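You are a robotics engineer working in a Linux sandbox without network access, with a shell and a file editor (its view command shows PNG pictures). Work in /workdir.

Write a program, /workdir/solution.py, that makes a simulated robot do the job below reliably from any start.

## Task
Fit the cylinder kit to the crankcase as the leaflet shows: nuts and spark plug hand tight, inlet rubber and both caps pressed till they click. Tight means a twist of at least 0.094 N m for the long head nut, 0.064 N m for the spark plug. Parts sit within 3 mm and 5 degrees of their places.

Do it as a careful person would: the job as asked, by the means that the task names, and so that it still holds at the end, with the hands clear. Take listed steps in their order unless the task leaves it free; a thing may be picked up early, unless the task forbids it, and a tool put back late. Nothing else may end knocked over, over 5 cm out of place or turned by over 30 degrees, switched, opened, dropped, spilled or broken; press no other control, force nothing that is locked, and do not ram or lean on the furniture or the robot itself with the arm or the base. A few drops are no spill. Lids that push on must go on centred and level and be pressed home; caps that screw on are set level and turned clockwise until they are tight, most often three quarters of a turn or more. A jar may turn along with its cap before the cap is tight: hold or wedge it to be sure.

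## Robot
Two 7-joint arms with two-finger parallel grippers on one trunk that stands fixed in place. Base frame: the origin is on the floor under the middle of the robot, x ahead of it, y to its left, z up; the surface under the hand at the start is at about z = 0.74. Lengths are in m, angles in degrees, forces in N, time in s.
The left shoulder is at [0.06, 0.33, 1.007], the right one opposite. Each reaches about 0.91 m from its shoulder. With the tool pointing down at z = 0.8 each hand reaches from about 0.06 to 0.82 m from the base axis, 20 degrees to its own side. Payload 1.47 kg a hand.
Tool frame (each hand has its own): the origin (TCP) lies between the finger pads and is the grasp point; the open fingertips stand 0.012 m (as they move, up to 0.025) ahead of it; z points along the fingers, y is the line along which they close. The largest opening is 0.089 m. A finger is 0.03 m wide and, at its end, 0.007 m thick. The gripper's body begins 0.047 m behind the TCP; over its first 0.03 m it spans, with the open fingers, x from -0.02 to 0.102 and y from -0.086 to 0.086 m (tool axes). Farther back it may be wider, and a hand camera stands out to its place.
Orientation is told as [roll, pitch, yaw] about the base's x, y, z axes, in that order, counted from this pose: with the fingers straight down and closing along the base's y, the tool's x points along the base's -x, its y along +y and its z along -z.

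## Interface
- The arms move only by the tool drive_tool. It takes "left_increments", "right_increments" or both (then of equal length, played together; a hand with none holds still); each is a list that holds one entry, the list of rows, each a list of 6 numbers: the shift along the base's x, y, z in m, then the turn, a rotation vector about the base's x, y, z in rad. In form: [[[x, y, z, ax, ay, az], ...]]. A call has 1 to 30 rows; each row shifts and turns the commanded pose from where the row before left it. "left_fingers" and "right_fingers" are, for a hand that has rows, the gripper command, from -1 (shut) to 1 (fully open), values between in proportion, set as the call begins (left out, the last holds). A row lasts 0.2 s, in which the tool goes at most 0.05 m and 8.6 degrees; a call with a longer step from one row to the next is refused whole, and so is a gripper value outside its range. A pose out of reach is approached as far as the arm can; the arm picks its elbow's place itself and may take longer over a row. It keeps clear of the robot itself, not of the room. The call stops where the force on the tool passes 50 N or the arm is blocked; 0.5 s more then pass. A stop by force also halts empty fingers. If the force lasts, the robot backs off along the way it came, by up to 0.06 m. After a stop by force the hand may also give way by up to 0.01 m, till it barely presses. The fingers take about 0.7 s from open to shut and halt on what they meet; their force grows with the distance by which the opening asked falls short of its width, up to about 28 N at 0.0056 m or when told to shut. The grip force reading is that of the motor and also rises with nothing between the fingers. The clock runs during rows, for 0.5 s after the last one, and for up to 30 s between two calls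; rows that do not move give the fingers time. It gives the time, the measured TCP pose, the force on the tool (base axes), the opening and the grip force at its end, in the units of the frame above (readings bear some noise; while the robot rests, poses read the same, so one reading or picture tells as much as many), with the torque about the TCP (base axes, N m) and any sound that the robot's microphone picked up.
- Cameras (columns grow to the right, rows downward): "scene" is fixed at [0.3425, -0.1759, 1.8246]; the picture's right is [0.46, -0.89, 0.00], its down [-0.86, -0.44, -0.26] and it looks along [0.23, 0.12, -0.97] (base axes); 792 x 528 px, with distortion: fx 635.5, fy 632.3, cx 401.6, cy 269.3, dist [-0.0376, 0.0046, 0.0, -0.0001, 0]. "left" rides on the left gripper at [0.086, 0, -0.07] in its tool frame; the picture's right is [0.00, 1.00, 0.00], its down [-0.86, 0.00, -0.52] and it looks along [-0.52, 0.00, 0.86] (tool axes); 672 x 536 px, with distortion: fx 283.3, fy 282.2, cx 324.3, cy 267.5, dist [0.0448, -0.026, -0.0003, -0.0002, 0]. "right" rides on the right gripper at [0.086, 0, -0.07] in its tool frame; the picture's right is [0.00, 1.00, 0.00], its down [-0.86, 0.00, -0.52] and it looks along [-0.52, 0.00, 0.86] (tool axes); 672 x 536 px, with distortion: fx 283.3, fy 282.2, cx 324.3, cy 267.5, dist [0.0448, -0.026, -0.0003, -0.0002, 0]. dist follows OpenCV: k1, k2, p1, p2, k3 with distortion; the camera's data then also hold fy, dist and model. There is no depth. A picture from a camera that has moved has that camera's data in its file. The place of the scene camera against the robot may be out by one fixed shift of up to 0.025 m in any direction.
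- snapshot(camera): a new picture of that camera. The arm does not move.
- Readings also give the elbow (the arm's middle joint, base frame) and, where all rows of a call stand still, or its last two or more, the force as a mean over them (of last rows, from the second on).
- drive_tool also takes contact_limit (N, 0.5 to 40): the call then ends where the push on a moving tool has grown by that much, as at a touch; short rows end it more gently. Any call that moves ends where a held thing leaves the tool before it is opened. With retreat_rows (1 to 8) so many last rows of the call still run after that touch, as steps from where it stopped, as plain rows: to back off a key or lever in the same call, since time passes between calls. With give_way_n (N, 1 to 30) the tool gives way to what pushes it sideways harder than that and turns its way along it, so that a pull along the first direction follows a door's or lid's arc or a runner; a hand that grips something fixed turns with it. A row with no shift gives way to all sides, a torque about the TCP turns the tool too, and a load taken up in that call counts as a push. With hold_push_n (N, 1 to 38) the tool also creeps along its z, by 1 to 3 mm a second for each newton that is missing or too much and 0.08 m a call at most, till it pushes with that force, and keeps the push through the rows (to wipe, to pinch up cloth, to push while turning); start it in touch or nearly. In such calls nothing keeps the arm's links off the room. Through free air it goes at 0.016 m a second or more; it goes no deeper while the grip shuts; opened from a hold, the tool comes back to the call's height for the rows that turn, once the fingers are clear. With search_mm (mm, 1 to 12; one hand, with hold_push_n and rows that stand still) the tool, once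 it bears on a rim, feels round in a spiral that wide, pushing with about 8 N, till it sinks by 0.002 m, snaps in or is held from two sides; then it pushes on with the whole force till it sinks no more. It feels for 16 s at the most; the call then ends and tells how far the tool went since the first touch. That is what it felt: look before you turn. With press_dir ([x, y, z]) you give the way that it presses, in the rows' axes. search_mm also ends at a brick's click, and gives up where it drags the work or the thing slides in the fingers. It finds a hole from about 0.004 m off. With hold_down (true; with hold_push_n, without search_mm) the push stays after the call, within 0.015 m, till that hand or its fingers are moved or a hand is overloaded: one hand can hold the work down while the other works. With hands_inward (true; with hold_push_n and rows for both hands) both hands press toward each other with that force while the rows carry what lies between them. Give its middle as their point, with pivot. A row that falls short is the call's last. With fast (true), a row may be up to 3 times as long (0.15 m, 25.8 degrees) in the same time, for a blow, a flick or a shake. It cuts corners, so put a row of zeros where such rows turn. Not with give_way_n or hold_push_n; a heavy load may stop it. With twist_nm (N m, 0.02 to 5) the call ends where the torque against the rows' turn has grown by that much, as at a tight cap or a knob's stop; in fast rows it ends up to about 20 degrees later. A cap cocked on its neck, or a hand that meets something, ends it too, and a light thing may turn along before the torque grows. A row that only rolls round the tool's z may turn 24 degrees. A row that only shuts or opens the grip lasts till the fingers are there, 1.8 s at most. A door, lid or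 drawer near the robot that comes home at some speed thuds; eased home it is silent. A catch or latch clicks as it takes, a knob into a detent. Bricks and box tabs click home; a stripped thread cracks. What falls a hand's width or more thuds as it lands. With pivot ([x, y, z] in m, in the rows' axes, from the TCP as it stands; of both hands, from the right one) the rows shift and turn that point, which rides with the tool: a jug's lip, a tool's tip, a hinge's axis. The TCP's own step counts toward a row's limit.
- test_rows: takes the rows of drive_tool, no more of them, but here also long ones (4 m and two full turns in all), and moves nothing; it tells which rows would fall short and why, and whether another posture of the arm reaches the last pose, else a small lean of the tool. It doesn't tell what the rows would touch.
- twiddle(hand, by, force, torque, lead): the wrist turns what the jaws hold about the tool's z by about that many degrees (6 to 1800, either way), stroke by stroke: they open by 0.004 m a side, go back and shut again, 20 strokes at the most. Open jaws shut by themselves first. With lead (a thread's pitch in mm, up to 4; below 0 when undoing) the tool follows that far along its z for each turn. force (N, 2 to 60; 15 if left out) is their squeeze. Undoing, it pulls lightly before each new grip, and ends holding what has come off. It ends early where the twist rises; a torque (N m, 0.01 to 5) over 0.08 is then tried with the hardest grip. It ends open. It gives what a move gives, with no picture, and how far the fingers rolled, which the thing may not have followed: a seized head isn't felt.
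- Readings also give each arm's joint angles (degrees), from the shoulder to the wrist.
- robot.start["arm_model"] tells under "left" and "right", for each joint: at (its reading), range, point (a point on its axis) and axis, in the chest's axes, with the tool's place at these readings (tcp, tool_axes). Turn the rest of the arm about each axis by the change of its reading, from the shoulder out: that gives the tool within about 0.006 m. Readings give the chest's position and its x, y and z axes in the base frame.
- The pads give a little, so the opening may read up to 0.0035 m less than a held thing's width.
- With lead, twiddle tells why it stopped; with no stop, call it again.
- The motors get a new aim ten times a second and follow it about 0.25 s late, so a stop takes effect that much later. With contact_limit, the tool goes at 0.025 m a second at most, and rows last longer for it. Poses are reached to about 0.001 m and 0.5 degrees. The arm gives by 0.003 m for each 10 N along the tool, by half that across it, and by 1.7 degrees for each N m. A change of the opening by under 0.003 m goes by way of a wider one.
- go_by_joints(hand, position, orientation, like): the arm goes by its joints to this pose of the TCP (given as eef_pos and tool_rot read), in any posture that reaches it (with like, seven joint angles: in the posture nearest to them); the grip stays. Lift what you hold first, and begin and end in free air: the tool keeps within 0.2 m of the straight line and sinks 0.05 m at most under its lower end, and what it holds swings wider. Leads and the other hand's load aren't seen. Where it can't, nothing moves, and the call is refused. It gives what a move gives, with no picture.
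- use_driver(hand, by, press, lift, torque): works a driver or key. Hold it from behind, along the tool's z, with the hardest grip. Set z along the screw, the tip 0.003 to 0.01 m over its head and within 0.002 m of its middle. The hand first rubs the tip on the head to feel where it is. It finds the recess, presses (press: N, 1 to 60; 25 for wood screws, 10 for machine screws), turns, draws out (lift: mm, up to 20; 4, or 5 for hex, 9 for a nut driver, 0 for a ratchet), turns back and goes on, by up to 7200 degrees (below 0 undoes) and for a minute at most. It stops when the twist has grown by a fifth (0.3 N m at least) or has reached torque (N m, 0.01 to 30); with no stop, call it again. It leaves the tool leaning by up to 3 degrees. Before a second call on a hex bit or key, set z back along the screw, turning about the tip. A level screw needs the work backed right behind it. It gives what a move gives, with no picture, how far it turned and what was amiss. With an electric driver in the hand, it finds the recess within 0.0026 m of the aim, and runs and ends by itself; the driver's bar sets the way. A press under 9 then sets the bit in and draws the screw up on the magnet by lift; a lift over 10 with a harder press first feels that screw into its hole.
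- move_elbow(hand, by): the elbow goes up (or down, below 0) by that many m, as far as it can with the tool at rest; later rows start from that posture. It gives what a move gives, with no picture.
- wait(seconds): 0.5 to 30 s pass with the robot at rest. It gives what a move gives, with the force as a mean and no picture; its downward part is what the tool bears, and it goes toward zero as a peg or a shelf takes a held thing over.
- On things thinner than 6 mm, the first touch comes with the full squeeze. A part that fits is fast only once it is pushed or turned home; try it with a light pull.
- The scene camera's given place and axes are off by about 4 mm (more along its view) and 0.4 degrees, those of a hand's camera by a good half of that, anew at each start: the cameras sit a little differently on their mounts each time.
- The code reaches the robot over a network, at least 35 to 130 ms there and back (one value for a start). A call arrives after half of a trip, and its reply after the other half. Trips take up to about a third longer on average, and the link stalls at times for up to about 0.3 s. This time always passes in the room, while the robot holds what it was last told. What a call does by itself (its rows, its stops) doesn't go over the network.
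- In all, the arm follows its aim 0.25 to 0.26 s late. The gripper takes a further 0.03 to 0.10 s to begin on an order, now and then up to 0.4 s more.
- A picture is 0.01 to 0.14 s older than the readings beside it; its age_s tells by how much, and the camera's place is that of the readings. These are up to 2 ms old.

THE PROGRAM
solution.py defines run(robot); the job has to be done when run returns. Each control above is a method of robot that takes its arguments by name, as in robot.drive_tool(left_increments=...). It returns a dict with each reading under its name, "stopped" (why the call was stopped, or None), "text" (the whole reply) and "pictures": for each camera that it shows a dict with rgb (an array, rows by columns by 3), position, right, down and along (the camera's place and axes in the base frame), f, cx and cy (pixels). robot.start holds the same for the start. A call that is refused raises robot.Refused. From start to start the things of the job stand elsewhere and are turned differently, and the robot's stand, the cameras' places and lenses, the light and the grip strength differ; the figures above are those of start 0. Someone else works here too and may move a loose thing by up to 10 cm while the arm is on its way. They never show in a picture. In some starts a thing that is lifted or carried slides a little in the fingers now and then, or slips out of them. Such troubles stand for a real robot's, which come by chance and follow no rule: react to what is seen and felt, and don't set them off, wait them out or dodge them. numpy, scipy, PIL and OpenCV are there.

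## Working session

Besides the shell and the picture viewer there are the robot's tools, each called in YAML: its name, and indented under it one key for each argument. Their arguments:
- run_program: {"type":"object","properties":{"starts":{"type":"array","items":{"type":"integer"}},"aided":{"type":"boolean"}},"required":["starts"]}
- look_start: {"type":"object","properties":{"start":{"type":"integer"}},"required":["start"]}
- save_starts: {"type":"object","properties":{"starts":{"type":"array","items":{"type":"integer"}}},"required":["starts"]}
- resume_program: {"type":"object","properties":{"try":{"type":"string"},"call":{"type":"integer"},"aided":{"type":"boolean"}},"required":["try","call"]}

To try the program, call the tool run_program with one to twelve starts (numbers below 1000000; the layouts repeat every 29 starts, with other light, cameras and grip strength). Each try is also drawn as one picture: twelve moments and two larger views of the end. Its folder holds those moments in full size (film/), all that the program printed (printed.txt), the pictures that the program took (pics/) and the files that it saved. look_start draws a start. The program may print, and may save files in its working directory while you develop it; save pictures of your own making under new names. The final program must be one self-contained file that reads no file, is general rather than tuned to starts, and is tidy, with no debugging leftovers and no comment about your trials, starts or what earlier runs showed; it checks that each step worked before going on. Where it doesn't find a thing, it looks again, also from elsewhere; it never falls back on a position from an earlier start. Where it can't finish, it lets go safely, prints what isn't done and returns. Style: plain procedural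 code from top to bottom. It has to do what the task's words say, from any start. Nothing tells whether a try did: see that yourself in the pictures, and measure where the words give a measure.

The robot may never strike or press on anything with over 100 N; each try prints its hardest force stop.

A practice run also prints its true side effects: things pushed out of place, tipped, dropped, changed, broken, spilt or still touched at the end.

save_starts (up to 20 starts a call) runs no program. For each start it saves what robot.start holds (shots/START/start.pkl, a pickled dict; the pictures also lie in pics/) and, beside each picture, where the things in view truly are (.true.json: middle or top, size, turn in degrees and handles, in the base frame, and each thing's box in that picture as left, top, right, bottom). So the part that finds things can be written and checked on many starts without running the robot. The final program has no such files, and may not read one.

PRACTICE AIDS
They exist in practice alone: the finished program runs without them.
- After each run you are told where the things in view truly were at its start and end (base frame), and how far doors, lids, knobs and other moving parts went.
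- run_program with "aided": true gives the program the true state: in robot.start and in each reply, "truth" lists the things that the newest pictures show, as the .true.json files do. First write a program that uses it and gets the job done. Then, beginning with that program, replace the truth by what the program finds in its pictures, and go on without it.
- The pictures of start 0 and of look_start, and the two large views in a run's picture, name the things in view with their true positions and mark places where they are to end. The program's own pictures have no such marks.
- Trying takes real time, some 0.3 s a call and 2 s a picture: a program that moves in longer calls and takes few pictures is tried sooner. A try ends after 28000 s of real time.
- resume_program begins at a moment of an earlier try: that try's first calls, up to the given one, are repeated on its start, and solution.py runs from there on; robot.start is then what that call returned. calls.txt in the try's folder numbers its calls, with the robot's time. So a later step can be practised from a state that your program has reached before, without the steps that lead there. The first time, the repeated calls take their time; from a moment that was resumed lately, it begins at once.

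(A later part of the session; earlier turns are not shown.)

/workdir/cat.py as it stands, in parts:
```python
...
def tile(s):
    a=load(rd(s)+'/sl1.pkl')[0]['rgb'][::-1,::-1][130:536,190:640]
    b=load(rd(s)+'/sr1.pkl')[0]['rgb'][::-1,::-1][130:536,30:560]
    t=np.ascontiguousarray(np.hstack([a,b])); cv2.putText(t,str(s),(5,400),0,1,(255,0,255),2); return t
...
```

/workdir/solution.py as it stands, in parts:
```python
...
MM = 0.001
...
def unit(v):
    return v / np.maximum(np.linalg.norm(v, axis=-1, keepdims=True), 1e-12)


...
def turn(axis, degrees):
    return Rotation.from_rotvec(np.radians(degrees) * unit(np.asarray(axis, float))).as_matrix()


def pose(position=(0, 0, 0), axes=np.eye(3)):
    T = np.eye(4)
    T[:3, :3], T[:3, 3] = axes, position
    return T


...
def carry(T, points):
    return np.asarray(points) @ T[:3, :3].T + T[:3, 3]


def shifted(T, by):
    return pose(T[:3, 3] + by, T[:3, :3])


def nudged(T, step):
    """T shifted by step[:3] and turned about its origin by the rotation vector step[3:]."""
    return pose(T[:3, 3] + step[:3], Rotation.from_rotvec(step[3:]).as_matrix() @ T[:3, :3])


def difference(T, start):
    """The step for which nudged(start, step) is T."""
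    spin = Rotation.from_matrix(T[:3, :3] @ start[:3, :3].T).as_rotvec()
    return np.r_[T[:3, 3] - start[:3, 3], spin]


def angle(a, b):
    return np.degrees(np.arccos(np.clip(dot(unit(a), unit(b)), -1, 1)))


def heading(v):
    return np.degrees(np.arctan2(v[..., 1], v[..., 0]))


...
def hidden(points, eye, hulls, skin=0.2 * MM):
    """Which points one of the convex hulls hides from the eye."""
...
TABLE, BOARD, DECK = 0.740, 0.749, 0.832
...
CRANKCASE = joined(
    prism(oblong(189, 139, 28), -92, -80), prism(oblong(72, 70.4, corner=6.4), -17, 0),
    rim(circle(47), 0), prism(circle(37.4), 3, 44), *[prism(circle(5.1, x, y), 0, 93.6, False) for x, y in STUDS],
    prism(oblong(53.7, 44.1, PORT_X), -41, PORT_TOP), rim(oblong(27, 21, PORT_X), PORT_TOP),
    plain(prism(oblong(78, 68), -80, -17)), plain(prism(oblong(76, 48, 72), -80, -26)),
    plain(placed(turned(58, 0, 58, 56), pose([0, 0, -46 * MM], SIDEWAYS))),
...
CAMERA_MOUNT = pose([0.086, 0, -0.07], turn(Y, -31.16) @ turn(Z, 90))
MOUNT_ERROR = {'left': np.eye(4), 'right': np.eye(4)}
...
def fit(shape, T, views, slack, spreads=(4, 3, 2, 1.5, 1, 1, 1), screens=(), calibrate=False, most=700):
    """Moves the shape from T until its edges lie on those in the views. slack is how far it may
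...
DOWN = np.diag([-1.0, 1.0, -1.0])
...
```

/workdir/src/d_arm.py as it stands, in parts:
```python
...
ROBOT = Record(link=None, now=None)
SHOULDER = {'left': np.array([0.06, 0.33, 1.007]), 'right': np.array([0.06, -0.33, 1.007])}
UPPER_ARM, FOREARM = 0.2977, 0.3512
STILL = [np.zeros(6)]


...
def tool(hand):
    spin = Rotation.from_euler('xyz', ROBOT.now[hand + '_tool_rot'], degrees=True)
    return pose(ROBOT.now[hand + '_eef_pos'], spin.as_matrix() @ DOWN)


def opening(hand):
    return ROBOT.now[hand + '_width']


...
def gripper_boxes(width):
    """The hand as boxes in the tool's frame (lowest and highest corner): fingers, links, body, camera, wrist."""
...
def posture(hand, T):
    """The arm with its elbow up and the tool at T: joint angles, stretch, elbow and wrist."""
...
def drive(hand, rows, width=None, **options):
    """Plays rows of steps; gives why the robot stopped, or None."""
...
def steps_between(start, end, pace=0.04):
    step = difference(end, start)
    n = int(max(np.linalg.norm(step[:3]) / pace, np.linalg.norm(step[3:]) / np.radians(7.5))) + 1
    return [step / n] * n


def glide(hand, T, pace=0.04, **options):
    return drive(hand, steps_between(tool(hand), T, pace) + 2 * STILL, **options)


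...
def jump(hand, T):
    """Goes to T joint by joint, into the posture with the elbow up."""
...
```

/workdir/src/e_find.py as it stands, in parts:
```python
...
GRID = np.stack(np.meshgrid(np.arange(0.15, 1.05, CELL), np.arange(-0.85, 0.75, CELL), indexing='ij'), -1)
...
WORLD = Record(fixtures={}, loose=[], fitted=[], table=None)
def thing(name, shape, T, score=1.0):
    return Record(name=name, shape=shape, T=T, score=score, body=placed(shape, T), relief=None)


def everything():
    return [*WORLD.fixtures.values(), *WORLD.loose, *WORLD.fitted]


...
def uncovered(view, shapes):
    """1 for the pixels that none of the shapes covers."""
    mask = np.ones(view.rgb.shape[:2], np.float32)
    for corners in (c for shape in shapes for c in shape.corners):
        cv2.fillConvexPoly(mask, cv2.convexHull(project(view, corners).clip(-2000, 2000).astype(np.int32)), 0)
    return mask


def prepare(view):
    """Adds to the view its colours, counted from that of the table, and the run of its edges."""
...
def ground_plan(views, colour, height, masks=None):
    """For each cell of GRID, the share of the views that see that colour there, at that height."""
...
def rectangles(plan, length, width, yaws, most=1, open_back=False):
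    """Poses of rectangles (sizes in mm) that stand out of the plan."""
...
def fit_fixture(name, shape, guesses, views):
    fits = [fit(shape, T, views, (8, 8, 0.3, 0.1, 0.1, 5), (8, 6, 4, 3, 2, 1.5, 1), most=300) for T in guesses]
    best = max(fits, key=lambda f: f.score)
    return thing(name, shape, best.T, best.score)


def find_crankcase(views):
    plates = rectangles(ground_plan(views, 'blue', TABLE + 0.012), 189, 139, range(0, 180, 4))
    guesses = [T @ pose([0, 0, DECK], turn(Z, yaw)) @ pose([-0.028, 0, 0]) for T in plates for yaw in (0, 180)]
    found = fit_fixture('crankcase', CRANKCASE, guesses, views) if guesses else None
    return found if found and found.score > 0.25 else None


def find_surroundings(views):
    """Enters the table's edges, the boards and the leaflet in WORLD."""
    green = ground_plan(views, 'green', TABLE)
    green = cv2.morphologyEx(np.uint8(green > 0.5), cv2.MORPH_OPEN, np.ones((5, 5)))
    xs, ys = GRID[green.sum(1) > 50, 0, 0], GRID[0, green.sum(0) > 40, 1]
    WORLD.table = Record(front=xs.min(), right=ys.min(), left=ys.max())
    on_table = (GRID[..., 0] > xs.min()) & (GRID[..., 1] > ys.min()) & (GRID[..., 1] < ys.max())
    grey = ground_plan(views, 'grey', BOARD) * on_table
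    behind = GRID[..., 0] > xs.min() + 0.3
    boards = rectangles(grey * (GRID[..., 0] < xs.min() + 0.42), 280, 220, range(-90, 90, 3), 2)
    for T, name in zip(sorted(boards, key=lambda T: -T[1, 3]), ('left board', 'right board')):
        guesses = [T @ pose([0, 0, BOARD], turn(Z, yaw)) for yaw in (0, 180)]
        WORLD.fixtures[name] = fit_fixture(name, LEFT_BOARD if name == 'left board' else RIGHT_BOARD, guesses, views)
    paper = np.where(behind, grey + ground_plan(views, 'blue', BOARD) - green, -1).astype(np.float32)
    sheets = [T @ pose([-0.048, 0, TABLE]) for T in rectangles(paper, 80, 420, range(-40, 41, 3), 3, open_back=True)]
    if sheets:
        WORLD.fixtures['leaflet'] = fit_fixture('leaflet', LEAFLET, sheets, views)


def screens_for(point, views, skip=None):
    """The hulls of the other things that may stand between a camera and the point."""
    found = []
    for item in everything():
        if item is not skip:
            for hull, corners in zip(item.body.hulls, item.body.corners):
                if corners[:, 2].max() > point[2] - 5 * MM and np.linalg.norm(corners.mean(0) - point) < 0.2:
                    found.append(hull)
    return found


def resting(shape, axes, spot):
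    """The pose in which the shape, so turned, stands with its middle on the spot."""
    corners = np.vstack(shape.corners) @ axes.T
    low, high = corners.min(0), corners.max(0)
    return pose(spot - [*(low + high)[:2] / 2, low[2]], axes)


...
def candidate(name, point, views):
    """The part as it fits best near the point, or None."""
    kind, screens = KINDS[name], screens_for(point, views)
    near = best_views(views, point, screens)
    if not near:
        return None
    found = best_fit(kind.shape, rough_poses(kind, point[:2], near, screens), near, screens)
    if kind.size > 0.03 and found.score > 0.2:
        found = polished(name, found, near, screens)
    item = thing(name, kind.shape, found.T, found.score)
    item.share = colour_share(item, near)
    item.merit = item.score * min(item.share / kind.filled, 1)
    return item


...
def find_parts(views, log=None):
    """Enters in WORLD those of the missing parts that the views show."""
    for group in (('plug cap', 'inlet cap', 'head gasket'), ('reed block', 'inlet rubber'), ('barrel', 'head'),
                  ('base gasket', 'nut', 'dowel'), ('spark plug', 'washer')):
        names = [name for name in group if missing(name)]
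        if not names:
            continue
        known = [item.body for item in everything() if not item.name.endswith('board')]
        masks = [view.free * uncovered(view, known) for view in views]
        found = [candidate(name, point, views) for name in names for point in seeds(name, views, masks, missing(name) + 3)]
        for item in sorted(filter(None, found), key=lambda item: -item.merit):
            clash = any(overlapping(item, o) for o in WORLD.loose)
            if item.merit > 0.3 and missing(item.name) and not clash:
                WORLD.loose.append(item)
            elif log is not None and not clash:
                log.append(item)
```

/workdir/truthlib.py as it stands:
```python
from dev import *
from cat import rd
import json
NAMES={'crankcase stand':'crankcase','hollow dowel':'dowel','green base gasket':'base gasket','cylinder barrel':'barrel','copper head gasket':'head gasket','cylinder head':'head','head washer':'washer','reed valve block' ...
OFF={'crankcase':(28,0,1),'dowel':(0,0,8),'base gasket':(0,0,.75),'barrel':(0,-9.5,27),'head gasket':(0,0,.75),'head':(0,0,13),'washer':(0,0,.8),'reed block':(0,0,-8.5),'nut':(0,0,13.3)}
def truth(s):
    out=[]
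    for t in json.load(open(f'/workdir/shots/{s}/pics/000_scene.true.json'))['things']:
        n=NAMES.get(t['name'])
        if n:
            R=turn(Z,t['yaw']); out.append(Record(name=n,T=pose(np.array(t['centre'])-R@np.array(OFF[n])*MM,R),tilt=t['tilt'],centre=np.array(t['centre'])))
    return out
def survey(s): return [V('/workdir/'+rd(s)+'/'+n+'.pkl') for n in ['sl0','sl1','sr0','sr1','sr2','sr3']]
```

```bash
cd /workdir
python3 - <<'E'
s=open('src/e_find.py').read()
a=s.index("    behind = GRID"); b=s.index("def screens_for")
s=s[:a]+'''    sheets = rectangles(grey + ground_plan(views, 'blue', BOARD) - green, 80, 420, range(-40, 41, 3), 4, open_back=True)
    sheets = [T @ pose([-0.048, 0, TABLE]) for T in sheets if T[0, 3] > xs.min() + 0.3]
    if sheets:
        WORLD.fixtures['leaflet'] = fit_fixture('leaflet', LEAFLET, sheets, views)
    boards = sorted(rectangles(grey, 280, 220, range(-90, 90, 3), 2), key=lambda T: -T[1, 3])
    for T, name, shape in zip(boards, ('left board', 'right board'), (LEFT_BOARD, RIGHT_BOARD)):
        guesses = [T @ pose([0, 0, BOARD], turn(Z, yaw)) for yaw in (0, 180)]
        WORLD.fixtures[name] = fit_fixture(name, shape, guesses, views)


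def standing(skip=None):
    """The things that may hide others."""
    return [item for item in everything() if item is not skip and not item.name.endswith('board')]


'''+s[b:]
a=s.index("def screens_for"); b=s.index("def resting")
s=s[:a]+'''def screens_for(point, skip=None):
    """The hulls of the other things that may stand between a camera and the point."""
    return [hull for item in standing(skip) for hull, corners in zip(item.body.hulls, item.body.corners)
            if corners[:, 2].max() > point[2] - 0.03 and np.linalg.norm(corners.mean(0) - point) < 0.2]


'''+s[b:]
s=s.replace("screens_for(point, views)","screens_for(point)").replace("""        known = [item.body for item in everything() if not item.name.endswith('board')]
        masks = [view.free * uncovered(view, known) for view in views]""","""        masks = [view.free * uncovered(view, [item.body for item in standing()]) for view in views]""")
open('src/e_find.py','w').write(s)
E
cat > src/f_room.py <<'E'
# ---------------------------------------------------------------- room to move

CORNER, FLOOR_SIZE = np.array([0.0, -0.95]), (1200, 1800)      # the relief: heights on cells of 1 mm
LOAD = {'left': None, 'right': None}                           # what each hand holds: the part and its pose in the tool


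def cells(points):
    index = ((points[..., :2] - CORNER) / MM + 0.5).astype(int)
    return index[..., 0].clip(0, FLOOR_SIZE[0] - 1), index[..., 1].clip(0, FLOOR_SIZE[1] - 1)


def patches(item):
    """For each hull of the thing, the cells that it covers and its top on them."""
    if item.relief is None:
        item.relief = []
        for planes, corners in zip(item.body.hulls, item.body.corners):
            i, j = cells(corners)
            window = np.s_[i.min():i.max() + 1, j.min():j.max() + 1]
            x, y = np.ogrid[window]
            top, bottom = corners[:, 2].max(), corners[:, 2].min()
            for nx, ny, nz, d in planes:
                level = (d - nx * (CORNER[0] + x * MM) - ny * (CORNER[1] + y * MM)) / (nz if abs(nz) > 1e-6 else 1e-6)
                top, bottom = (np.minimum(top, level), bottom) if nz >= -1e-6 else (top, np.maximum(bottom, level))
            item.relief.append((window, np.where(top >= bottom, top, 0).astype(np.float32)))
    return item.relief


def relief(skip=None):
    """The height of all that stands on and round the table."""
    heights = np.full(FLOOR_SIZE, TABLE, np.float32)
    if WORLD.table:
        wall, basket = cells(np.array([[0, WORLD.table.right + 0.015], [0, WORLD.table.left + 0.04]]))[1]
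        heights[:, :wall], heights[:, basket:] = 3, TABLE + 0.11
    for item in everything():
        if item is not skip:
            for window, top in patches(item):
                np.maximum(heights[window], top, out=heights[window])
    return heights


def widened(heights, by):
    shape = cv2.MORPH_ELLIPSE if by < 8 else cv2.MORPH_RECT
    return cv2.dilate(heights, cv2.getStructuringElement(shape, (2 * by + 1,) * 2))


def headroom(heights, T, points):
    """By how much the points, carried by each of the poses T, stay above the heights."""
    world = points @ np.swapaxes(T[..., :3, :3], -1, -2) + T[..., None, :3, 3]
    return (world[..., 2] - heights[cells(world)]).min(-1)


def skin(boxes, pace):
    """Points on the faces of the boxes."""
    points = []
    for low, high in boxes:
        grid = np.stack(np.meshgrid(*[np.linspace(a, b, int((b - a) / pace) + 2) for a, b in zip(low, high)]), -1)
        points.append(grid[((grid == low) | (grid == high)).any(-1)])
    return np.vstack(points)


def hand_points(hand, width):
    """A rough skin of the hand and of what it holds."""
    points, load = skin(gripper_boxes(width), 0.025), LOAD[hand]
    return np.vstack([points, carry(load.T, np.vstack(load.item.shape.corners))]) if load else points


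def strain(hand, T):
    """0 for poses that the arm takes with ease, 1 at the limit of its reach or of a joint."""
    joints, stretch, _, wrist = posture(hand, T)
    near = np.linalg.norm((wrist - SHOULDER[hand])[..., :2], axis=-1)
    return np.max([(stretch - 0.605) / 0.03, (0.2 - near) / 0.07, (np.abs(joints[..., 6]) - 125) / 30,
                   (np.abs(joints[..., 4]) - 70) / 45, (25 - joints[..., 5]) / 17, (joints[..., 5] - 125) / 25,
                   0 * stretch], 0)


def bearings(hand, T):
    """A pose of the tool as seen from the shoulder: distance, azimuth, height, lean (two parts) and yaw."""
    offset = T[:3, 3] - SHOULDER[hand]
    axes = turn(Z, -heading(offset)) @ T[:3, :3]
    lean = unit(np.cross(-Z, axes[:, 2])) * angle(-Z, axes[:, 2])
    yaw = heading(-(Rotation.from_rotvec(-lean, degrees=True).as_matrix() @ axes)[:, 0]) % 360
    return np.array([np.hypot(*offset[:2]), heading(offset), T[2, 3], lean[0], lean[1], yaw])


def from_bearings(hand, b):
    about_z = lambda degrees: Rotation.from_rotvec(degrees[:, None] * Z, degrees=True)
    lean = Rotation.from_rotvec(np.c_[b[:, 3:5], 0 * b[:, 0]], degrees=True)
    T = np.tile(np.eye(4), (len(b), 1, 1))
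    T[:, :3, :3] = (about_z(b[:, 1]) * lean * about_z(b[:, 5])).as_matrix() @ DOWN
    T[:, :3, 3] = np.c_[about_z(b[:, 1]).apply(X)[:, :2] * b[:, :1] + SHOULDER[hand][:2], b[:, 2]]
    return T


def between(a, b):
    """Bearings from a to b, a row of the drive apart."""
    step = b - a
    length = np.linalg.norm([step[0], np.radians(step[1]) * max(a[0], b[0]), step[2]])
    swing = np.linalg.norm([step[3], step[4], step[1] + step[5]])
    return np.linspace(a, b, int(max(length / 0.04, swing / 7.5)) + 2)


def within_reach(hand, path):
    """The path with the tool leaning outward wherever the arm would else be too short."""
    path = path.copy()
    for _ in range(25):
        path[1:-1, 4] -= 1.5 * (posture(hand, from_bearings(hand, path[1:-1]))[1] > 0.636)
    return path


def travel(hand, goal, width=None):
    """Takes the hand up as far as needed, across, and down to the goal."""
    start, end = bearings(hand, tool(hand)), bearings(hand, goal)
    points = hand_points(hand, max(opening(hand), width or 0))
    heights = widened(relief(), 20)
    heights[heights > 2] = TABLE
    across = between(start, end)
    for _ in range(2):
        lack = 0.025 - headroom(heights, from_bearings(hand, within_reach(hand, across)), points)
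        across[:, 2] = np.maximum(across[:, 2], (across[:, 2] + lack)[lack > 0].max(initial=0))
    rise, fall = (between(*ends) if abs(ends[0][2] - ends[1][2]) > MM else ends[:1]
                  for ends in ((start, across[0]), (across[-1], end)))
    poses = from_bearings(hand, within_reach(hand, np.vstack([rise, across, fall, [end]])))
    rows = [row for a, b in zip(poses, poses[1:]) for row in steps_between(a, b, 0.047)]
    if drive(hand, rows + STILL, width) or not arrived(hand, goal):
        raise Trouble(f'the {hand} hand did not get where it should')


def arrived(hand, goal):
    miss = difference(goal, tool(hand))
    return np.linalg.norm(miss[:3]) < 5 * MM and np.linalg.norm(miss[3:]) < np.radians(3)


def parking(hand):
    side = 1 if hand == 'left' else -1
    return pose([0.30, side * 0.36, 1.12], turn(Z, side * 90) @ DOWN)


def looking(point, yaw, elevation, distance):
    """The pose of the tool from which its camera looks at the point, clear of the fingers."""
    axes = turn(Z, yaw) @ turn(Y, elevation - 68) @ DOWN
    sight = turn(Z, yaw) @ turn(Y, elevation) @ X
    return pose(point - distance * sight - axes @ CAMERA_MOUNT[:3, 3], axes)


def viewpoints(hand, point, elevation, distance, skip=None):
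    """The poses all round the point from which the hand can see it."""
    poses = np.array([looking(point, yaw, elevation, distance) for yaw in range(0, 360, 15)])
    clear = headroom(widened(relief(), 20), poses, hand_points(hand, WIDE)) > 0.01
    screens = screens_for(point, skip)
    return [T for T in poses[clear & (strain(hand, poses) < 0.9)]
            if not hidden(point[None], carry(T, CAMERA_MOUNT[:3, 3]), screens)[0]]


def look_from(hand, T):
    travel(hand, T, WIDE)
    return prepare(photograph(hand))
E
cat > src/g_survey.py <<'E'
# ---------------------------------------------------------------- looking round

CRANKCASE_SEEN = {}                                            # the crankcase's pose as each hand measures it


def use(hand):
    """Makes room for that hand."""
    other = 'left' if hand == 'right' else 'right'
    if not arrived(other, parking(other)):
        travel(other, parking(other))


def take_stand():
    """Brings both arms into the posture in which they work."""
    for hand in SHOULDER:
        glide(hand, shifted(tool(hand), max(1.12 - tool(hand)[2, 3], 0) * Z), width=WIDE)
        if not jump(hand, parking(hand)):
            travel(hand, parking(hand))


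def overview(shift=(0, 0), swing=0):
    """Pictures of the whole table, four by each hand."""
    views = []
    for hand, side in (('left', 1), ('right', -1)):
        use(hand)
        for x, y, yaw in ((0.40, 0.36, 70), (0.40, 0.08, 45), (0.64, 0.12, 170), (0.64, 0.36, 180)):
            eye = np.array([x + shift[0], side * (y + shift[1]), 1.09])
            axes = turn(Z, side * (yaw + swing)) @ turn(Y, 15) @ DOWN
            views.append(look_from(hand, pose(eye - axes @ CAMERA_MOUNT[:3, 3], axes)))
    return views


def calibrate(hand, views):
    """Measures, on the crankcase, how the hand's camera sits on its mount."""
    use(hand)
    crankcase = WORLD.fixtures['crankcase']
    point, views = carry(crankcase.T, [0.02, 0, 0.02]), [v for v in views if v.hand == hand]
    for share, elevation, distance in ((0.02, 50, 0.2), (0.35, 70, 0.22), (0.65, 45, 0.2), (0.98, 60, 0.2)):
        poses = sorted(viewpoints(hand, point, elevation, distance, crankcase), key=lambda T: posture(hand, T)[0][6])
        if poses:
            views.append(look_from(hand, poses[int(share * len(poses))]))
    found = fit(CRANKCASE, crankcase.T, views, (5, 5, 1, 0.2, 0.2, 3), (8, 6, 4, 3, 2, 1.5, 1, 1, 1), calibrate=True)
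    CRANKCASE_SEEN[hand] = found.T
    WORLD.fixtures['crankcase'] = thing('crankcase', CRANKCASE, found.T, found.score)
    return views
E
python3 - <<'E'
s=open('/workdir/src/d_arm.py').read()
s=s.replace("STILL = [np.zeros(6)]\n","STILL, WIDE = [np.zeros(6)], 0.089\n\n\nclass Trouble(Exception):\n    \"\"\"A step went wrong and has to be tried anew.\"\"\"\n")
s=s.replace("np.radians(7.5))) + 1","np.radians(8.2))) + 1")
open('/workdir/src/d_arm.py','w').write(s)
E
cat > hook.py <<'E'

# ---- development hooks (not part of the solution)
import pickle, time, re
np.set_printoptions(precision=2,suppress=True,linewidth=200)
DEV=Record(f=None,n=0,tag='',save=True)
def log(*a):
    if DEV.f is None: DEV.f=open('log.txt','w')
    print('%6.1f'%(ROBOT.now.get('clock',0) if ROBOT.now else 0),*a,file=DEV.f,flush=True)
def show(T): return 'pos %s yaw %.1f tilt %.1f'%(np.round(T[:3,3]*1000,1),heading(T[:3,0]),angle(T[:3,2],Z))
_photograph=photograph
def photograph(hand):
    view=_photograph(hand); DEV.n+=1; view.name='%03d'%DEV.n
    ok,jpg=cv2.imencode('.png',view.rgb.astype(np.uint8))
    pickle.dump(dict(png=jpg,hand=hand,given=view.given,focal=view.focal,centre=view.centre,dist=view.dist,width=opening(hand),mount=MOUNT_ERROR[hand],tag=DEV.tag),open(view.name+'.pkl','wb'))
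    return view
_travel=travel
def travel(hand,goal,width=None):
    try: _travel(hand,goal,width)
    finally:
        j,st,el,wr=posture(hand,tool(hand)); e=np.array(ROBOT.now[hand+'_elbow'])-el; m=difference(goal,tool(hand))
        if DEV.tag=='survey' or np.linalg.norm(e)>0.08 or ROBOT.now['stopped'] or not arrived(hand,goal):
            log('  travel',hand,(goal[:3,3]*1000).round(),'miss',m[:3]*1000,np.degrees(m[3:]),'elbow off %.0f'%(np.linalg.norm(e)*1000),np.array(ROBOT.now[hand+'_joint angles']).round(),j.round(),ROBOT.now['stopped'])
E
cat > x7.py <<'E'
def run(robot):
    ROBOT.link, ROBOT.now = robot, robot.start
    DEV.tag='survey'
    take_stand(); log('stand')
    views=overview(); log('overview')
    WORLD.fixtures['crankcase']=find_crankcase(views); find_surroundings(views)
    log('found',{k:round(v.score,2) for k,v in WORLD.fixtures.items()},WORLD.table)
    for hand in ('right','left'):
        vs=calibrate(hand,views); log(hand,len(vs),show(CRANKCASE_SEEN[hand]),'%.2f'%WORLD.fixtures['crankcase'].score,difference(MOUNT_ERROR[hand],np.eye(4))*np.repeat([1000,57.3],3))
E
cat > mk.sh <<'E'
#!/bin/bash
# experiment build: src pieces + hooks + given file
cd /workdir; cat src/[a-y]_*.py hook.py "$@" > solution.py
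E
./mk.sh x7.py; cat > mock.py <<'E'
from dev import *
class Mock:
    class Refused(Exception): pass
    def __init__(s):
        s.T={'left':pose([.41,.2,1.03],DOWN),'right':pose([.36,-.15,1.1],DOWN)}; s.w={'left':.089,'right':.089}; s.t=0; s.start=s.read(); s.trace=[]
    def read(s,**k):
        d={'stopped':None,'text':'','clock':s.t}
        for h,T in s.T.items():
            j,st,el,wr=posture(h,T)
            d.update({h+'_eef_pos':T[:3,3].copy(),h+'_tool_rot':Rotation.from_matrix(T[:3,:3]@DOWN).as_euler('xyz',degrees=True),h+'_width':s.w[h],h+'_wrist_force':np.zeros(3),h+'_elbow':el,h+'_joint angles':j})
        d.update(k); return d
    def drive_tool(s,**a):
        for h in s.T:
            if h+'_increments' in a:
                rows=a[h+'_increments'][0]; assert 1<=len(rows)<=30
                if h+'_fingers' in a: s.w[h]=(a[h+'_fingers']+1)*.0445
                for r in rows:
                    r=np.array(r); assert np.linalg.norm(r[:3])<=.05 and np.degrees(np.linalg.norm(r[3:]))<=8.6,r
                    s.T[h]=nudged(s.T[h],r); s.t+=.2; s.trace.append((h,s.T[h],s.w[h]))
        s.t+=.6; return s.read()
    def go_by_joints(s,hand,position,orientation,like):
        s.T[hand]=pose(position,Rotation.from_euler('xyz',orientation,degrees=True).as_matrix()@DOWN); s.t+=3; return s.read()
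if __name__=='__main__':
    import dev
    dev.photograph=lambda h: Record(hand=h); dev.prepare=lambda v:v; dev.fit=lambda sh,T,*a,**k: Record(T=T,score=1)
    for n in range(29):
        W,M=pickle.load(open(f'w/{n}.pkl','rb')); WORLD.fixtures={}; WORLD.table=None; WORLD.loose=[]
        m=Mock(); ROBOT.link,ROBOT.now=m,m.start; take_stand(); m.trace=[]; t=time.time(); vs=overview(); t0=m.t
        WORLD.fixtures,WORLD.table=W.fixtures,W.table
        k=[len(calibrate(h,vs)) for h in ('right','left')]
        P=[posture(h,T) for h,T,w in m.trace]; J=np.array([p[0] for p in P])
        print(n,k,'t %.0f %.0f cpu %.1f'%(t0,m.t,time.time()-t),'stretch %.3f'%max(p[1] for p in P),'j5 %.0f j6 %.0f..%.0f j7 %.0f'%(abs(J[:,4]).max(),J[:,5].min(),J[:,5].max(),abs(J[:,6]).max()))
E
python3 mock.py
```

```text
0 [8, 8] t 39 85 cpu 1.7 stretch 0.590 j5 22 j6 44..96 j7 149
1 [8, 8] t 39 84 cpu 1.7 stretch 0.580 j5 23 j6 47..96 j7 151
2 [8, 8] t 39 84 cpu 1.8 stretch 0.582 j5 23 j6 42..96 j7 150
3 [8, 8] t 39 84 cpu 1.8 stretch 0.580 j5 24 j6 43..96 j7 150
4 [8, 8] t 39 84 cpu 1.8 stretch 0.580 j5 24 j6 44..96 j7 145
5 [6, 8] t 39 81 cpu 1.5 stretch 0.601 j5 24 j6 45..96 j7 151
6 [8, 8] t 39 86 cpu 1.7 stretch 0.576 j5 18 j6 41..96 j7 152
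7 [6, 8] t 39 81 cpu 1.5 stretch 0.611 j5 24 j6 45..96 j7 152
8 [8, 8] t 39 85 cpu 1.7 stretch 0.559 j5 22 j6 42..96 j7 149
9 [8, 8] t 39 85 cpu 1.8 stretch 0.605 j5 24 j6 41..96 j7 149
10 [8, 8] t 39 84 cpu 1.7 stretch 0.572 j5 22 j6 43..96 j7 148
11 [8, 8] t 39 85 cpu 1.7 stretch 0.596 j5 24 j6 44..96 j7 152
12 [8, 8] t 39 86 cpu 1.8 stretch 0.584 j5 21 j6 42..96 j7 152
13 [8, 8] t 39 85 cpu 1.8 stretch 0.594 j5 24 j6 44..96 j7 148
14 [8, 8] t 39 86 cpu 1.8 stretch 0.579 j5 22 j6 41..96 j7 152
15 [8, 8] t 39 84 cpu 1.7 stretch 0.620 j5 24 j6 47..96 j7 151
16 [8, 8] t 39 86 cpu 1.7 stretch 0.563 j5 16 j6 43..96 j7 147
17 [8, 8] t 39 85 cpu 1.8 stretch 0.577 j5 24 j6 44..96 j7 151
18 [8, 8] t 39 85 cpu 1.7 stretch 0.564 j5 20 j6 40..96 j7 148
19 [7, 8] t 39 84 cpu 1.6 stretch 0.620 j5 24 j6 48..96 j7 148
20 [8, 8] t 39 85 cpu 1.6 stretch 0.576 j5 19 j6 41..96 j7 148
21 [8, 8] t 39 85 cpu 1.7 stretch 0.607 j5 25 j6 42..96 j7 144
22 [8, 8] t 39 84 cpu 1.7 stretch 0.589 j5 23 j6 42..96 j7 147
23 [5, 8] t 39 68 cpu 1.4 stretch 0.626 j5 23 j6 47..96 j7 146
24 [8, 8] t 39 85 cpu 1.7 stretch 0.563 j5 24 j6 44..96 j7 147
25 [8, 8] t 39 85 cpu 1.6 stretch 0.594 j5 25 j6 41..96 j7 149
26 [8, 8] t 39 87 cpu 1.7 stretch 0.512 j5 14 j6 41..96 j7 152
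27 [8, 8] t 39 85 cpu 1.7 stretch 0.621 j5 24 j6 43..96 j7 146
28 [8, 8] t 39 85 cpu 1.7 stretch 0.563 j5 17 j6 42..96 j7 144
```

```bash
cd /workdir; python3 - <<'E'
s=open('src/g_survey.py').read()
s=s[:s.index("def calibrate")]+'''def calibrate(hand, views):
    """Measures how the hand's camera sits on its mount: on the crankcase or, if that is far off, on the hand's board."""
    use(hand)
    target = WORLD.fixtures['crankcase']
    if bearings(hand, target.T)[0] > 0.66:
        target = WORLD.fixtures.get(hand + ' board', target)
    point, views = carry(target.T, [0.01, 0, 0.02]), [v for v in views if v.hand == hand]
    for share, elevation in ((0.02, 50), (0.35, 70), (0.65, 45), (0.98, 60)):
        poses = sorted(viewpoints(hand, point, elevation, 0.2, target), key=lambda T: posture(hand, T)[0][6])
        if poses:
            views.append(look_from(hand, poses[int(share * len(poses))]))
    fit(target.shape, target.T, views, (5, 5, 1, 0.2, 0.2, 3), (8, 6, 4, 3, 2, 1.5, 1, 1, 1), calibrate=True)
    found = fit(CRANKCASE, WORLD.fixtures['crankcase'].T, views, (5, 5, 1, 0.2, 0.2, 3), (6, 4, 3, 2, 1.5, 1, 1))
    CRANKCASE_SEEN[hand] = found.T
    WORLD.fixtures['crankcase'] = thing('crankcase', CRANKCASE, found.T, found.score)
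    return views
'''
open('src/g_survey.py','w').write(s)
s=open('src/f_room.py').read()
a=s.index("def viewpoints"); b=s.index("def look_from")
s=s[:a]+'''def viewpoints(hand, point, elevation, distance, skip=None):
    """The poses round the point from which the hand can see it; from farther off if there are none so near."""
    heights, points, screens = widened(relief(), 20), hand_points(hand, WIDE), screens_for(point, skip)
    for farther in (0, 0.04, 0.09, 0.15):
        poses = np.array([looking(point, yaw, elevation, distance + farther) for yaw in range(0, 360, 15)])
        poses = poses[(headroom(heights, poses, points) > 0.01) & (strain(hand, poses) < 0.9)]
        found = [T for T in poses if not hidden(point[None], carry(T, CAMERA_MOUNT[:3, 3]), screens)[0]]
        if found:
            break
    return found


'''+s[b:]
open('src/f_room.py','w').write(s)
E
./mk.sh x7.py; python3 mock.py | awk '{print $1,$2,$3}' | tr '\n' ' '
```

```text
0 [8, 8] 1 [8, 8] 2 [8, 8] 3 [8, 8] 4 [8, 8] 5 [8, 8] 6 [8, 8] 7 [8, 8] 8 [8, 8] 9 [8, 8] 10 [8, 8] 11 [8, 8] 12 [8, 8] 13 [8, 8] 14 [8, 8] 15 [8, 8] 16 [8, 8] 17 [8, 8] 18 [8, 8] 19 [8, 8] 20 [8, 8] 21 [8, 8] 22 [8, 8] 23 [8, 8] 24 [8, 8] 25 [8, 8] 26 [8, 8] 27 [8, 8] 28 [8, 8] 
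```

run_program:
  starts: [29,34,35,52]

```text
start 29: the program ran to its end; ended at 92 s after 40 calls; force stops 0; side effects: none; picture: runs/020_start29/film.png
truly, at the start (base frame, m): crankcase stand middle [0.493, 0.044, 0.833], turned -175.0 degrees; hollow dowel middle [0.568, 0.254, 0.757], turned -180.0 degrees; hollow dowel middle [0.541, 0.223, 0.757], turned 34.0 degrees; green base gasket middle [0.461, 0.225, 0.758], turned -91.0 degrees; cylinder barrel middle [0.679, 0.247, 0.791], turned 92.0 degrees; copper head gasket middle [0.513, 0.338, 0.758], turned -91.0 degrees; cylinder head middle [0.449, -0.37, 0.758], turned -176.0 degrees; head washer middle [0.44, -0.148, 0.758], turned -91.0 degrees; head washer middle [0.44, -0.19, 0.758], turned -91.0 degrees; head washer middle [0.439, -0.232, 0.758], turned -91.0 degrees; head washer middle [0.439, -0.274, 0.758], turned -91.0 degrees; reed valve block middle [0.444, 0.432, 0.756], turned 179.0 degrees; long head nut middle [0.714, -0.219, 0.753], turned -165.0 degrees; long head nut middle [0.461, -0.063, 0.753], turned 179.0 degrees; long head nut middle [0.66, -0.418, 0.753], turned 37.0 degrees; long head nut middle [0.43, -0.081, 0.753], turned -15.0 degrees
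truly, at the end (base frame, m): crankcase stand middle [0.493, 0.044, 0.833], turned -175.0 degrees; hollow dowel middle [0.541, 0.223, 0.757], turned 34.0 degrees; green base gasket middle [0.461, 0.225, 0.758], turned -91.0 degrees; cylinder barrel middle [0.679, 0.247, 0.791], turned 92.0 degrees; cylinder head middle [0.449, -0.37, 0.758], turned -176.0 degrees; head washer middle [0.44, -0.148, 0.758], turned -91.0 degrees; head washer middle [0.44, -0.19, 0.758], turned -91.0 degrees; head washer middle [0.439, -0.232, 0.758], turned -91.0 degrees; head washer middle [0.439, -0.274, 0.758], turned -91.0 degrees; reed valve block middle [0.444, 0.432, 0.756], turned 179.0 degrees; long head nut middle [0.714, -0.219, 0.753], turned -165.0 degrees; long head nut middle [0.461, -0.063, 0.753], turned 179.0 degrees; long head nut middle [0.66, -0.418, 0.753], turned 37.0 degrees; long head nut middle [0.43, -0.081, 0.753], turned -15.0 degrees; spark plug middle [0.692, -0.036, 0.772], turned 166.0 degrees; red plug cap middle [0.572, -0.212, 0.774], turned -40.0 degrees

start 34: the program ran to its end; ended at 89 s after 39 calls; force stops 0; side effects: none; picture: runs/020_start34/film.png
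truly, at the start (base frame, m): crankcase stand middle [0.633, 0.097, 0.833], turned -86.0 degrees; hollow dowel middle [0.506, 0.399, 0.757], turned -36.0 degrees; hollow dowel middle [0.607, 0.495, 0.748], turned -100.0 degrees; green base gasket middle [0.557, 0.303, 0.758], turned -90.0 degrees; cylinder barrel middle [0.668, 0.275, 0.791], turned 80.0 degrees; copper head gasket middle [0.607, 0.417, 0.758], turned -90.0 degrees; cylinder head middle [0.789, -0.195, 0.758], turned -52.0 degrees; head washer middle [0.495, -0.06, 0.758], turned -90.0 degrees; head washer middle [0.495, -0.102, 0.758], turned -90.0 degrees; head washer middle [0.495, -0.144, 0.758], turned -90.0 degrees; head washer middle [0.495, -0.186, 0.758], turned -90.0 degrees; reed valve block middle [0.724, 0.383, 0.76], turned -16.0 degrees; long head nut middle [0.757, 0.154, 0.753], turned -1.0 degrees; long head nut middle [0.492, 0.017, 0.753], turned 170.0 degrees; long head nut middle [0.517, -0.283, 0.753], turned -106.0 degrees; long head nut middle [0.421, -0.082, 0.753], turned 0.0 degrees
truly, at the end (base frame, m): crankcase stand middle [0.633, 0.097, 0.833], turned -86.0 degrees; hollow dowel middle [0.506, 0.399, 0.757], turned -36.0 degrees; hollow dowel middle [0.607, 0.495, 0.748], turned -100.0 degrees; green base gasket middle [0.557, 0.303, 0.758], turned -90.0 degrees; cylinder barrel middle [0.668, 0.275, 0.791], turned 80.0 degrees; copper head gasket middle [0.607, 0.417, 0.758], turned -90.0 degrees; cylinder head middle [0.789, -0.195, 0.758], turned -52.0 degrees; head washer middle [0.495, -0.06, 0.758], turned -90.0 degrees; head washer middle [0.495, -0.102, 0.758], turned -90.0 degrees; head washer middle [0.495, -0.144, 0.758], turned -90.0 degrees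; head washer middle [0.495, -0.186, 0.758], turned -90.0 degrees; reed valve block middle [0.724, 0.383, 0.76], turned -16.0 degrees; long head nut middle [0.757, 0.154, 0.753], turned -1.0 degrees; long head nut middle [0.492, 0.017, 0.753], turned 170.0 degrees; long head nut middle [0.517, -0.283, 0.753], turned -106.0 degrees; long head nut middle [0.421, -0.082, 0.753], turned 0.0 degrees

start 35: the program ran to its end; ended at 90 s after 39 calls; force stops 0; side effects: none; picture: runs/020_start35/film.png
truly, at the start (base frame, m): crankcase stand middle [0.41, 0.08, 0.833], turned -85.0 degrees; hollow dowel middle [0.562, 0.224, 0.757], turned -48.0 degrees; hollow dowel middle [0.323, 0.207, 0.757], turned -121.0 degrees; green base gasket middle [0.368, 0.26, 0.758], turned -90.0 degrees; cylinder barrel middle [0.531, 0.5, 0.785], turned -20.0 degrees; copper head gasket middle [0.418, 0.374, 0.758], turned -90.0 degrees; cylinder head middle [0.453, -0.382, 0.758], turned -117.0 degrees; head washer middle [0.353, -0.148, 0.758], turned -93.0 degrees; head washer middle [0.351, -0.19, 0.758], turned -93.0 degrees; head washer middle [0.349, -0.232, 0.758], turned -93.0 degrees; head washer middle [0.346, -0.274, 0.758], turned -93.0 degrees; reed valve block middle [0.628, 0.359, 0.756], turned -120.0 degrees; long head nut middle [0.645, -0.35, 0.753], turned -85.0 degrees; long head nut middle [0.306, 0.037, 0.753], turned 129.0 degrees; long head nut middle [0.262, -0.204, 0.753], turned 82.0 degrees; long head nut middle [0.418, -0.227, 0.762], turned 12.0 degrees
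truly, at the end (base frame, m): crankcase stand middle [0.41, 0.08, 0.833], turned -85.0 degrees; hollow dowel middle [0.562, 0.224, 0.757], turned -48.0 degrees; hollow dowel middle [0.323, 0.207, 0.757], turned -121.0 degrees; green base gasket middle [0.368, 0.26, 0.758], turned -90.0 degrees; cylinder barrel middle [0.531, 0.5, 0.785], turned -20.0 degrees; copper head gasket middle [0.418, 0.374, 0.758], turned -90.0 degrees; cylinder head middle [0.453, -0.382, 0.758], turned -117.0 degrees; head washer middle [0.353, -0.148, 0.758], turned -93.0 degrees; head washer middle [0.351, -0.19, 0.758], turned -93.0 degrees; head washer middle [0.349, -0.232, 0.758], turned -93.0 degrees; head washer middle [0.346, -0.274, 0.758], turned -93.0 degrees; reed valve block middle [0.628, 0.359, 0.756], turned -120.0 degrees; long head nut middle [0.645, -0.35, 0.753], turned -85.0 degrees; long head nut middle [0.306, 0.037, 0.753], turned 129.0 degrees; long head nut middle [0.262, -0.204, 0.753], turned 82.0 degrees; long head nut middle [0.418, -0.227, 0.762], turned 12.0 degrees

start 52: the program crashed; ended at 67 s after 30 calls; force stops 0; side effects: none; picture: runs/020_start52/film.png
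truly, at the start (base frame, m): crankcase stand middle [0.657, 0.17, 0.833], turned -94.0 degrees; hollow dowel middle [0.413, 0.428, 0.748], turned -15.0 degrees; hollow dowel middle [0.711, 0.384, 0.757], turned -89.0 degrees; green base gasket middle [0.499, 0.357, 0.758], turned -92.0 degrees; cylinder barrel middle [0.62, 0.36, 0.791], turned -92.0 degrees; copper head gasket middle [0.552, 0.469, 0.758], turned -92.0 degrees; cylinder head middle [0.635, -0.076, 0.768], turned -67.0 degrees; head washer middle [0.46, -0.023, 0.758], turned -88.0 degrees; head washer middle [0.461, -0.065, 0.758], turned -88.0 degrees; head washer middle [0.463, -0.107, 0.758], turned -88.0 degrees; head washer middle [0.465, -0.149, 0.758], turned -88.0 degrees; reed valve block middle [0.488, 0.282, 0.756], turned 117.0 degrees; long head nut middle [0.53, 0.189, 0.753], turned -28.0 degrees; long head nut middle [0.76, -0.134, 0.753], turned -153.0 degrees; long head nut middle [0.501, -0.071, 0.762], turned 62.0 degrees; long head nut middle [0.778, 0.065, 0.753], turned 11.0 degrees
truly, at the end (base frame, m): crankcase stand middle [0.657, 0.17, 0.833], turned -94.0 degrees; hollow dowel middle [0.413, 0.428, 0.748], turned -15.0 degrees; hollow dowel middle [0.711, 0.384, 0.757], turned -89.0 degrees; green base gasket middle [0.499, 0.357, 0.758], turned -92.0 degrees; cylinder barrel middle [0.62, 0.36, 0.791], turned -92.0 degrees; copper head gasket middle [0.552, 0.469, 0.758], turned -92.0 degrees; cylinder head middle [0.635, -0.076, 0.768], turned -67.0 degrees; head washer middle [0.46, -0.023, 0.758], turned -88.0 degrees; head washer middle [0.461, -0.065, 0.758], turned -88.0 degrees; head washer middle [0.463, -0.107, 0.758], turned -88.0 degrees; head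 washer middle [0.465, -0.149, 0.758], turned -88.0 degrees; reed valve block middle [0.488, 0.282, 0.756], turned 117.0 degrees; long head nut middle [0.53, 0.189, 0.753], turned -28.0 degrees; long head nut middle [0.76, -0.134, 0.753], turned -153.0 degrees; long head nut middle [0.501, -0.071, 0.762], turned 62.0 degrees; long head nut middle [0.778, 0.065, 0.753], turned 11.0 degrees
Traceback (most recent call last):
  File "solution.py", line 1026, in run
    vs=calibrate(hand,views); log(hand,len(vs),show(CRANKCASE_SEEN[hand]),'%.2f'%WORLD.fixtures['crankcase'].score,difference(MOUNT_ERROR[hand],np.eye(4))*np.repeat([1000,57.3],3))
  File "solution.py", line 982, in calibrate
    use(hand)
    ~~~^^^^^^
  File "solution.py", line 957, in use
    travel(other, parking(other))
    ~~~~~~^^^^^^^^^^^^^^^^^^^^^^^
  File "solution.py", line 1013, in travel
    try: _travel(hand,goal,width)
         ~~~~~~~^^^^^^^^^^^^^^^^^
  File "solution.py", line 913, in travel
    raise Trouble(f'the {hand} hand did not get where it should')
<run_path>.Trouble: the right hand did not get where it should
```

```bash
cd /workdir; cat runs/020_start52/log.txt | cut -c1-230; cat runs/020_start29/log.txt | grep -v travel; grep travel runs/020_start29/log.txt | cut -c1-200 | tail -10; for s in 34 35; do grep -v travel runs/020_start$s/log.txt; done
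```

```text
   6.7 stand
   9.2   travel left [ 422.  421. 1000.] miss [ 0.11 -1.06 -1.67] [-0.41  0.05  0.03] elbow off 23 [   1.  -13.  -20.  123.    7.   78. -130.] [ -21.  -12.    0.  123.   11.   79. -134.] None
  12.6   travel left [ 446.  126. 1000.] miss [-1.07  0.63  2.53] [ 0.08 -0.35 -0.25] elbow off 4 [  20.   -2.    1.  114.   14.   75. -119.] [  21.   -2.    0.  114.   14.   75. -119.] None
  17.5   travel left [ 576.  131. 1000.] miss [ 0.83 -0.02 -0.87] [-0.21 -0.06  0.25] elbow off 3 [ 20.   4.   2. 111.  -4.  50.  14.] [ 22.   4.   0. 111.  -4.  50.  14.] None
  20.3   travel left [ 575.  360. 1000.] miss [-0.85  0.   -0.37] [-0.29  0.1   0.02] elbow off 4 [  7.  -3. -10. 119.   0.  48.  -4.] [ -4.  -3.   0. 119.   1.  48.  -4.] None
  24.4   travel left [ 300.  360. 1120.] miss [2.2 0.  1.5] [-0.1 -0.1 -0. ] elbow off 90 [ 19. -47. -14. 128. -10.  98. -82.] [ -7. -45.   0. 129.  -0.  96. -97.] None
  26.8   travel right [ 422. -421. 1000.] miss [-0.69  0.46  1.93] [0.38 0.14 0.1 ] elbow off 22 [   1.  -13.  -20.  124.    7.   78. -130.] [ -21.  -12.    0.  124.   11.   78. -134.] None
  30.2   travel right [ 446. -126. 1000.] miss [ 1.33 -1.03 -1.47] [-0.14 -0.   -0.07] elbow off 2 [  20.   -3.    1.  115.   14.   75. -119.] [  21.   -3.    0.  115.   14.   75. -119.] None
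  36.1   travel right [ 576. -131. 1000.] miss [-0.17  1.02  0.23] [-0.13  0.18 -0.13] elbow off 2 [ 20.   4.   2. 111.  -4.  50.  14.] [ 22.   4.   0. 111.  -4.  50.  14.] None
  38.9   travel right [ 575. -360. 1000.] miss [ 1.95 -0.2   1.03] [ 0.1  -0.    0.13] elbow off 3 [  6.  -3. -10. 120.   0.  48.  -4.] [ -4.  -3.   0. 120.   1.  48.  -4.] None
  38.9 overview
  38.9 found {'crankcase': np.float64(0.4), 'leaflet': np.float64(0.39), 'left board': np.float64(0.35), 'right board': np.float64(0.37)} namespace(front=np.float64(0.39900000000000024), right=np.float64(-0.5979999999999998), left
  47.2   travel right [556. -99. 883.] miss [-1.71  0.77 -1.87] [ 0.09  0.3  -0.07] elbow off 8 [  17.   11.   10.  123.  -20.   31. -138.] [  27.   11.    0.  123.  -16.   30. -141.] None
  52.2   travel right [ 574. -112.  885.] miss [ 0.68 -0.21 -0.6 ] [-0.36 -0.02 -0.11] elbow off 6 [ 26.  20.  -4. 105.   4.  53. -40.] [ 23.  20.   0. 105.   2.  53. -39.] None
  56.8   travel right [ 606. -123.  881.] miss [-0.49 -1.12  0.51] [ 0.4  -0.26  0.21] elbow off 24 [ 23.  38. -13.  80.  27.  79.  48.] [13. 37.  0. 80. 20. 77. 52.] None
  60.6   travel right [ 579. -103.  886.] miss [-0.82  0.55 -0.02] [-0.06  0.49 -0.14] elbow off 46 [ 51.  22. -32. 108.  22.  48. 128.] [ 22.  19.   0. 109.   7.  46. 138.] None
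  60.6 right 8 pos [658.2 197.7 831.8] yaw -93.6 tilt 0.2 0.70 [ 1.11 -1.15  1.08  0.2  -0.06 -0.1 ]
  67.2   travel right [ 300. -360. 1120.] miss [-74.1 -29.4  53.1] [-1.47  1.77 47.21] elbow off 151 [ 48. -43. -33. 130. -22.  86. -19.] [ -1. -34.   0. 132.   1.  80. -43.] stopped in row 24 (right hand): the arm was blocked (fo
   7.3 stand
  40.4 overview
  40.4 found {'crankcase': np.float64(0.53), 'leaflet': np.float64(0.69), 'left board': np.float64(0.45), 'right board': np.float64(0.48)} namespace(front=np.float64(0.3510000000000002), right=np.float64(-0.7509999999999999), left=np.float64(0.4520000000000012))
  64.3 right 8 pos [520.7  46.3 832.2] yaw -174.6 tilt 0.0 0.75 [ 0.55 -0.23  5.59  0.   -0.24  0.02]
  91.4 left 8 pos [520.6  46.2 831.6] yaw -174.7 tilt 0.0 0.73 [-1.36 -0.95  3.9  -0.15  0.2   0.14]
  40.4   travel right [ 575. -360. 1000.] miss [ 2.15 -0.5  -0.07] [ 0.39 -0.2   0.  ] elbow off 4 [  6.  -3. -10. 120.   0.  49.  -3.] [ -3.  -3.   0. 120.   1.  49.  -4.] None
  50.1   travel right [487.  39. 967.] miss [-1.82  0.92 -0.69] [ 0.12 -0.07  0.23] elbow off 10 [  27.    8.   17.  113.  -15.   45. -142.] [  43.    8.    0.  113.  -12.   44. -144.] None
  55.2   travel right [507.  31. 969.] miss [ 0.15 -0.96 -0.22] [ 0.05  0.19 -0.29] elbow off 8 [ 32.  19.   7.  92.  -1.  67. -35.] [ 39.  19.   0.  93.   1.  67. -37.] None
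  61.0   travel right [529.  15. 965.] miss [ 0.21  0.29 -0.11] [0.17 0.31 0.28] elbow off 9 [35. 22. -8. 91. 27. 70. 77.] [28. 22.  0. 91. 24. 69. 79.] None
  64.3   travel right [510.  40. 970.] miss [0.24 0.1  0.66] [-0.29  0.08 -0.1 ] elbow off 15 [ 50.  17. -14.  97.  11.  60. 137.] [ 38.  17.   0.  97.   6.  60. 140.] None
  72.3   travel right [ 300. -360. 1120.] miss [-0.3 -0.1 -1.5] [-0.2 -0.1 -0.1] elbow off 229 [ 54. -57. -29. 126. -25. 106. -60.] [ -7. -44.   0. 128.   0.  96. -97.] None
  76.5   travel left [486.  45. 965.] miss [-0.53  0.83  0.88] [-0.1   0.1  -0.03] elbow off 2 [  48.   -1.  -11.  123.  -16.   44. -132.] [  37.   -1.    0.  123.  -16.   44. -133.] None
  81.4   travel left [507.  60. 967.] miss [-0.31 -0.88 -1.15] [ 0.08 -0.29  0.11] elbow off 8 [ 43.   9. -14. 106.   4.  64. -47.] [ 30.   9.   0. 106.   2.  64. -45.] None
  86.2   travel left [544.  54. 963.] miss [-0.58  0.47 -0.14] [0.18 0.05 0.12] elbow off 39 [ 39.  36. -25.  69.  26.  98.  30.] [23. 34.  0. 70. 14. 94. 37.] None
  91.4   travel left [508.  50. 968.] miss [0.66 0.34 0.03] [ 0.06 -0.31 -0.36] elbow off 29 [ 73.   8. -44. 111.  12.  57. 143.] [ 31.   6.   0. 111.   5.  56. 148.] None
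   7.1 stand
  38.8 overview
  38.8 found {'crankcase': np.float64(0.52), 'leaflet': np.float64(0.81), 'left board': np.float64(0.42), 'right board': np.float64(0.52)} namespace(front=np.float64(0.40200000000000025), right=np.float64(-0.6429999999999998), left=np.float64(0.5480000000000013))
  60.6 right 8 pos [631.3 124.1 831.7] yaw -85.8 tilt 0.1 0.62 [-0.9   0.94 -1.25 -0.07  0.01 -0.03]
  88.9 left 8 pos [631.3 124.5 831.8] yaw -85.6 tilt 0.1 0.74 [ 0.11  2.76  0.37  0.11 -0.02 -0.05]
   7.7 stand
  40.0 overview
  40.0 found {'crankcase': np.float64(0.46), 'leaflet': np.float64(0.62), 'left board': np.float64(0.54), 'right board': np.float64(0.61)} namespace(front=np.float64(0.2520000000000001), right=np.float64(-0.6939999999999998), left=np.float64(0.49700000000000133))
  63.2 right 8 pos [407.  108.  831.6] yaw -85.0 tilt 0.0 0.73 [-0.74 -1.78 -0.71 -0.18 -0.    0.09]
  89.8 left 8 pos [407.1 108.1 832. ] yaw -85.0 tilt 0.1 0.70 [ 3.44  1.26 -1.82  0.03 -0.19  0.09]
```

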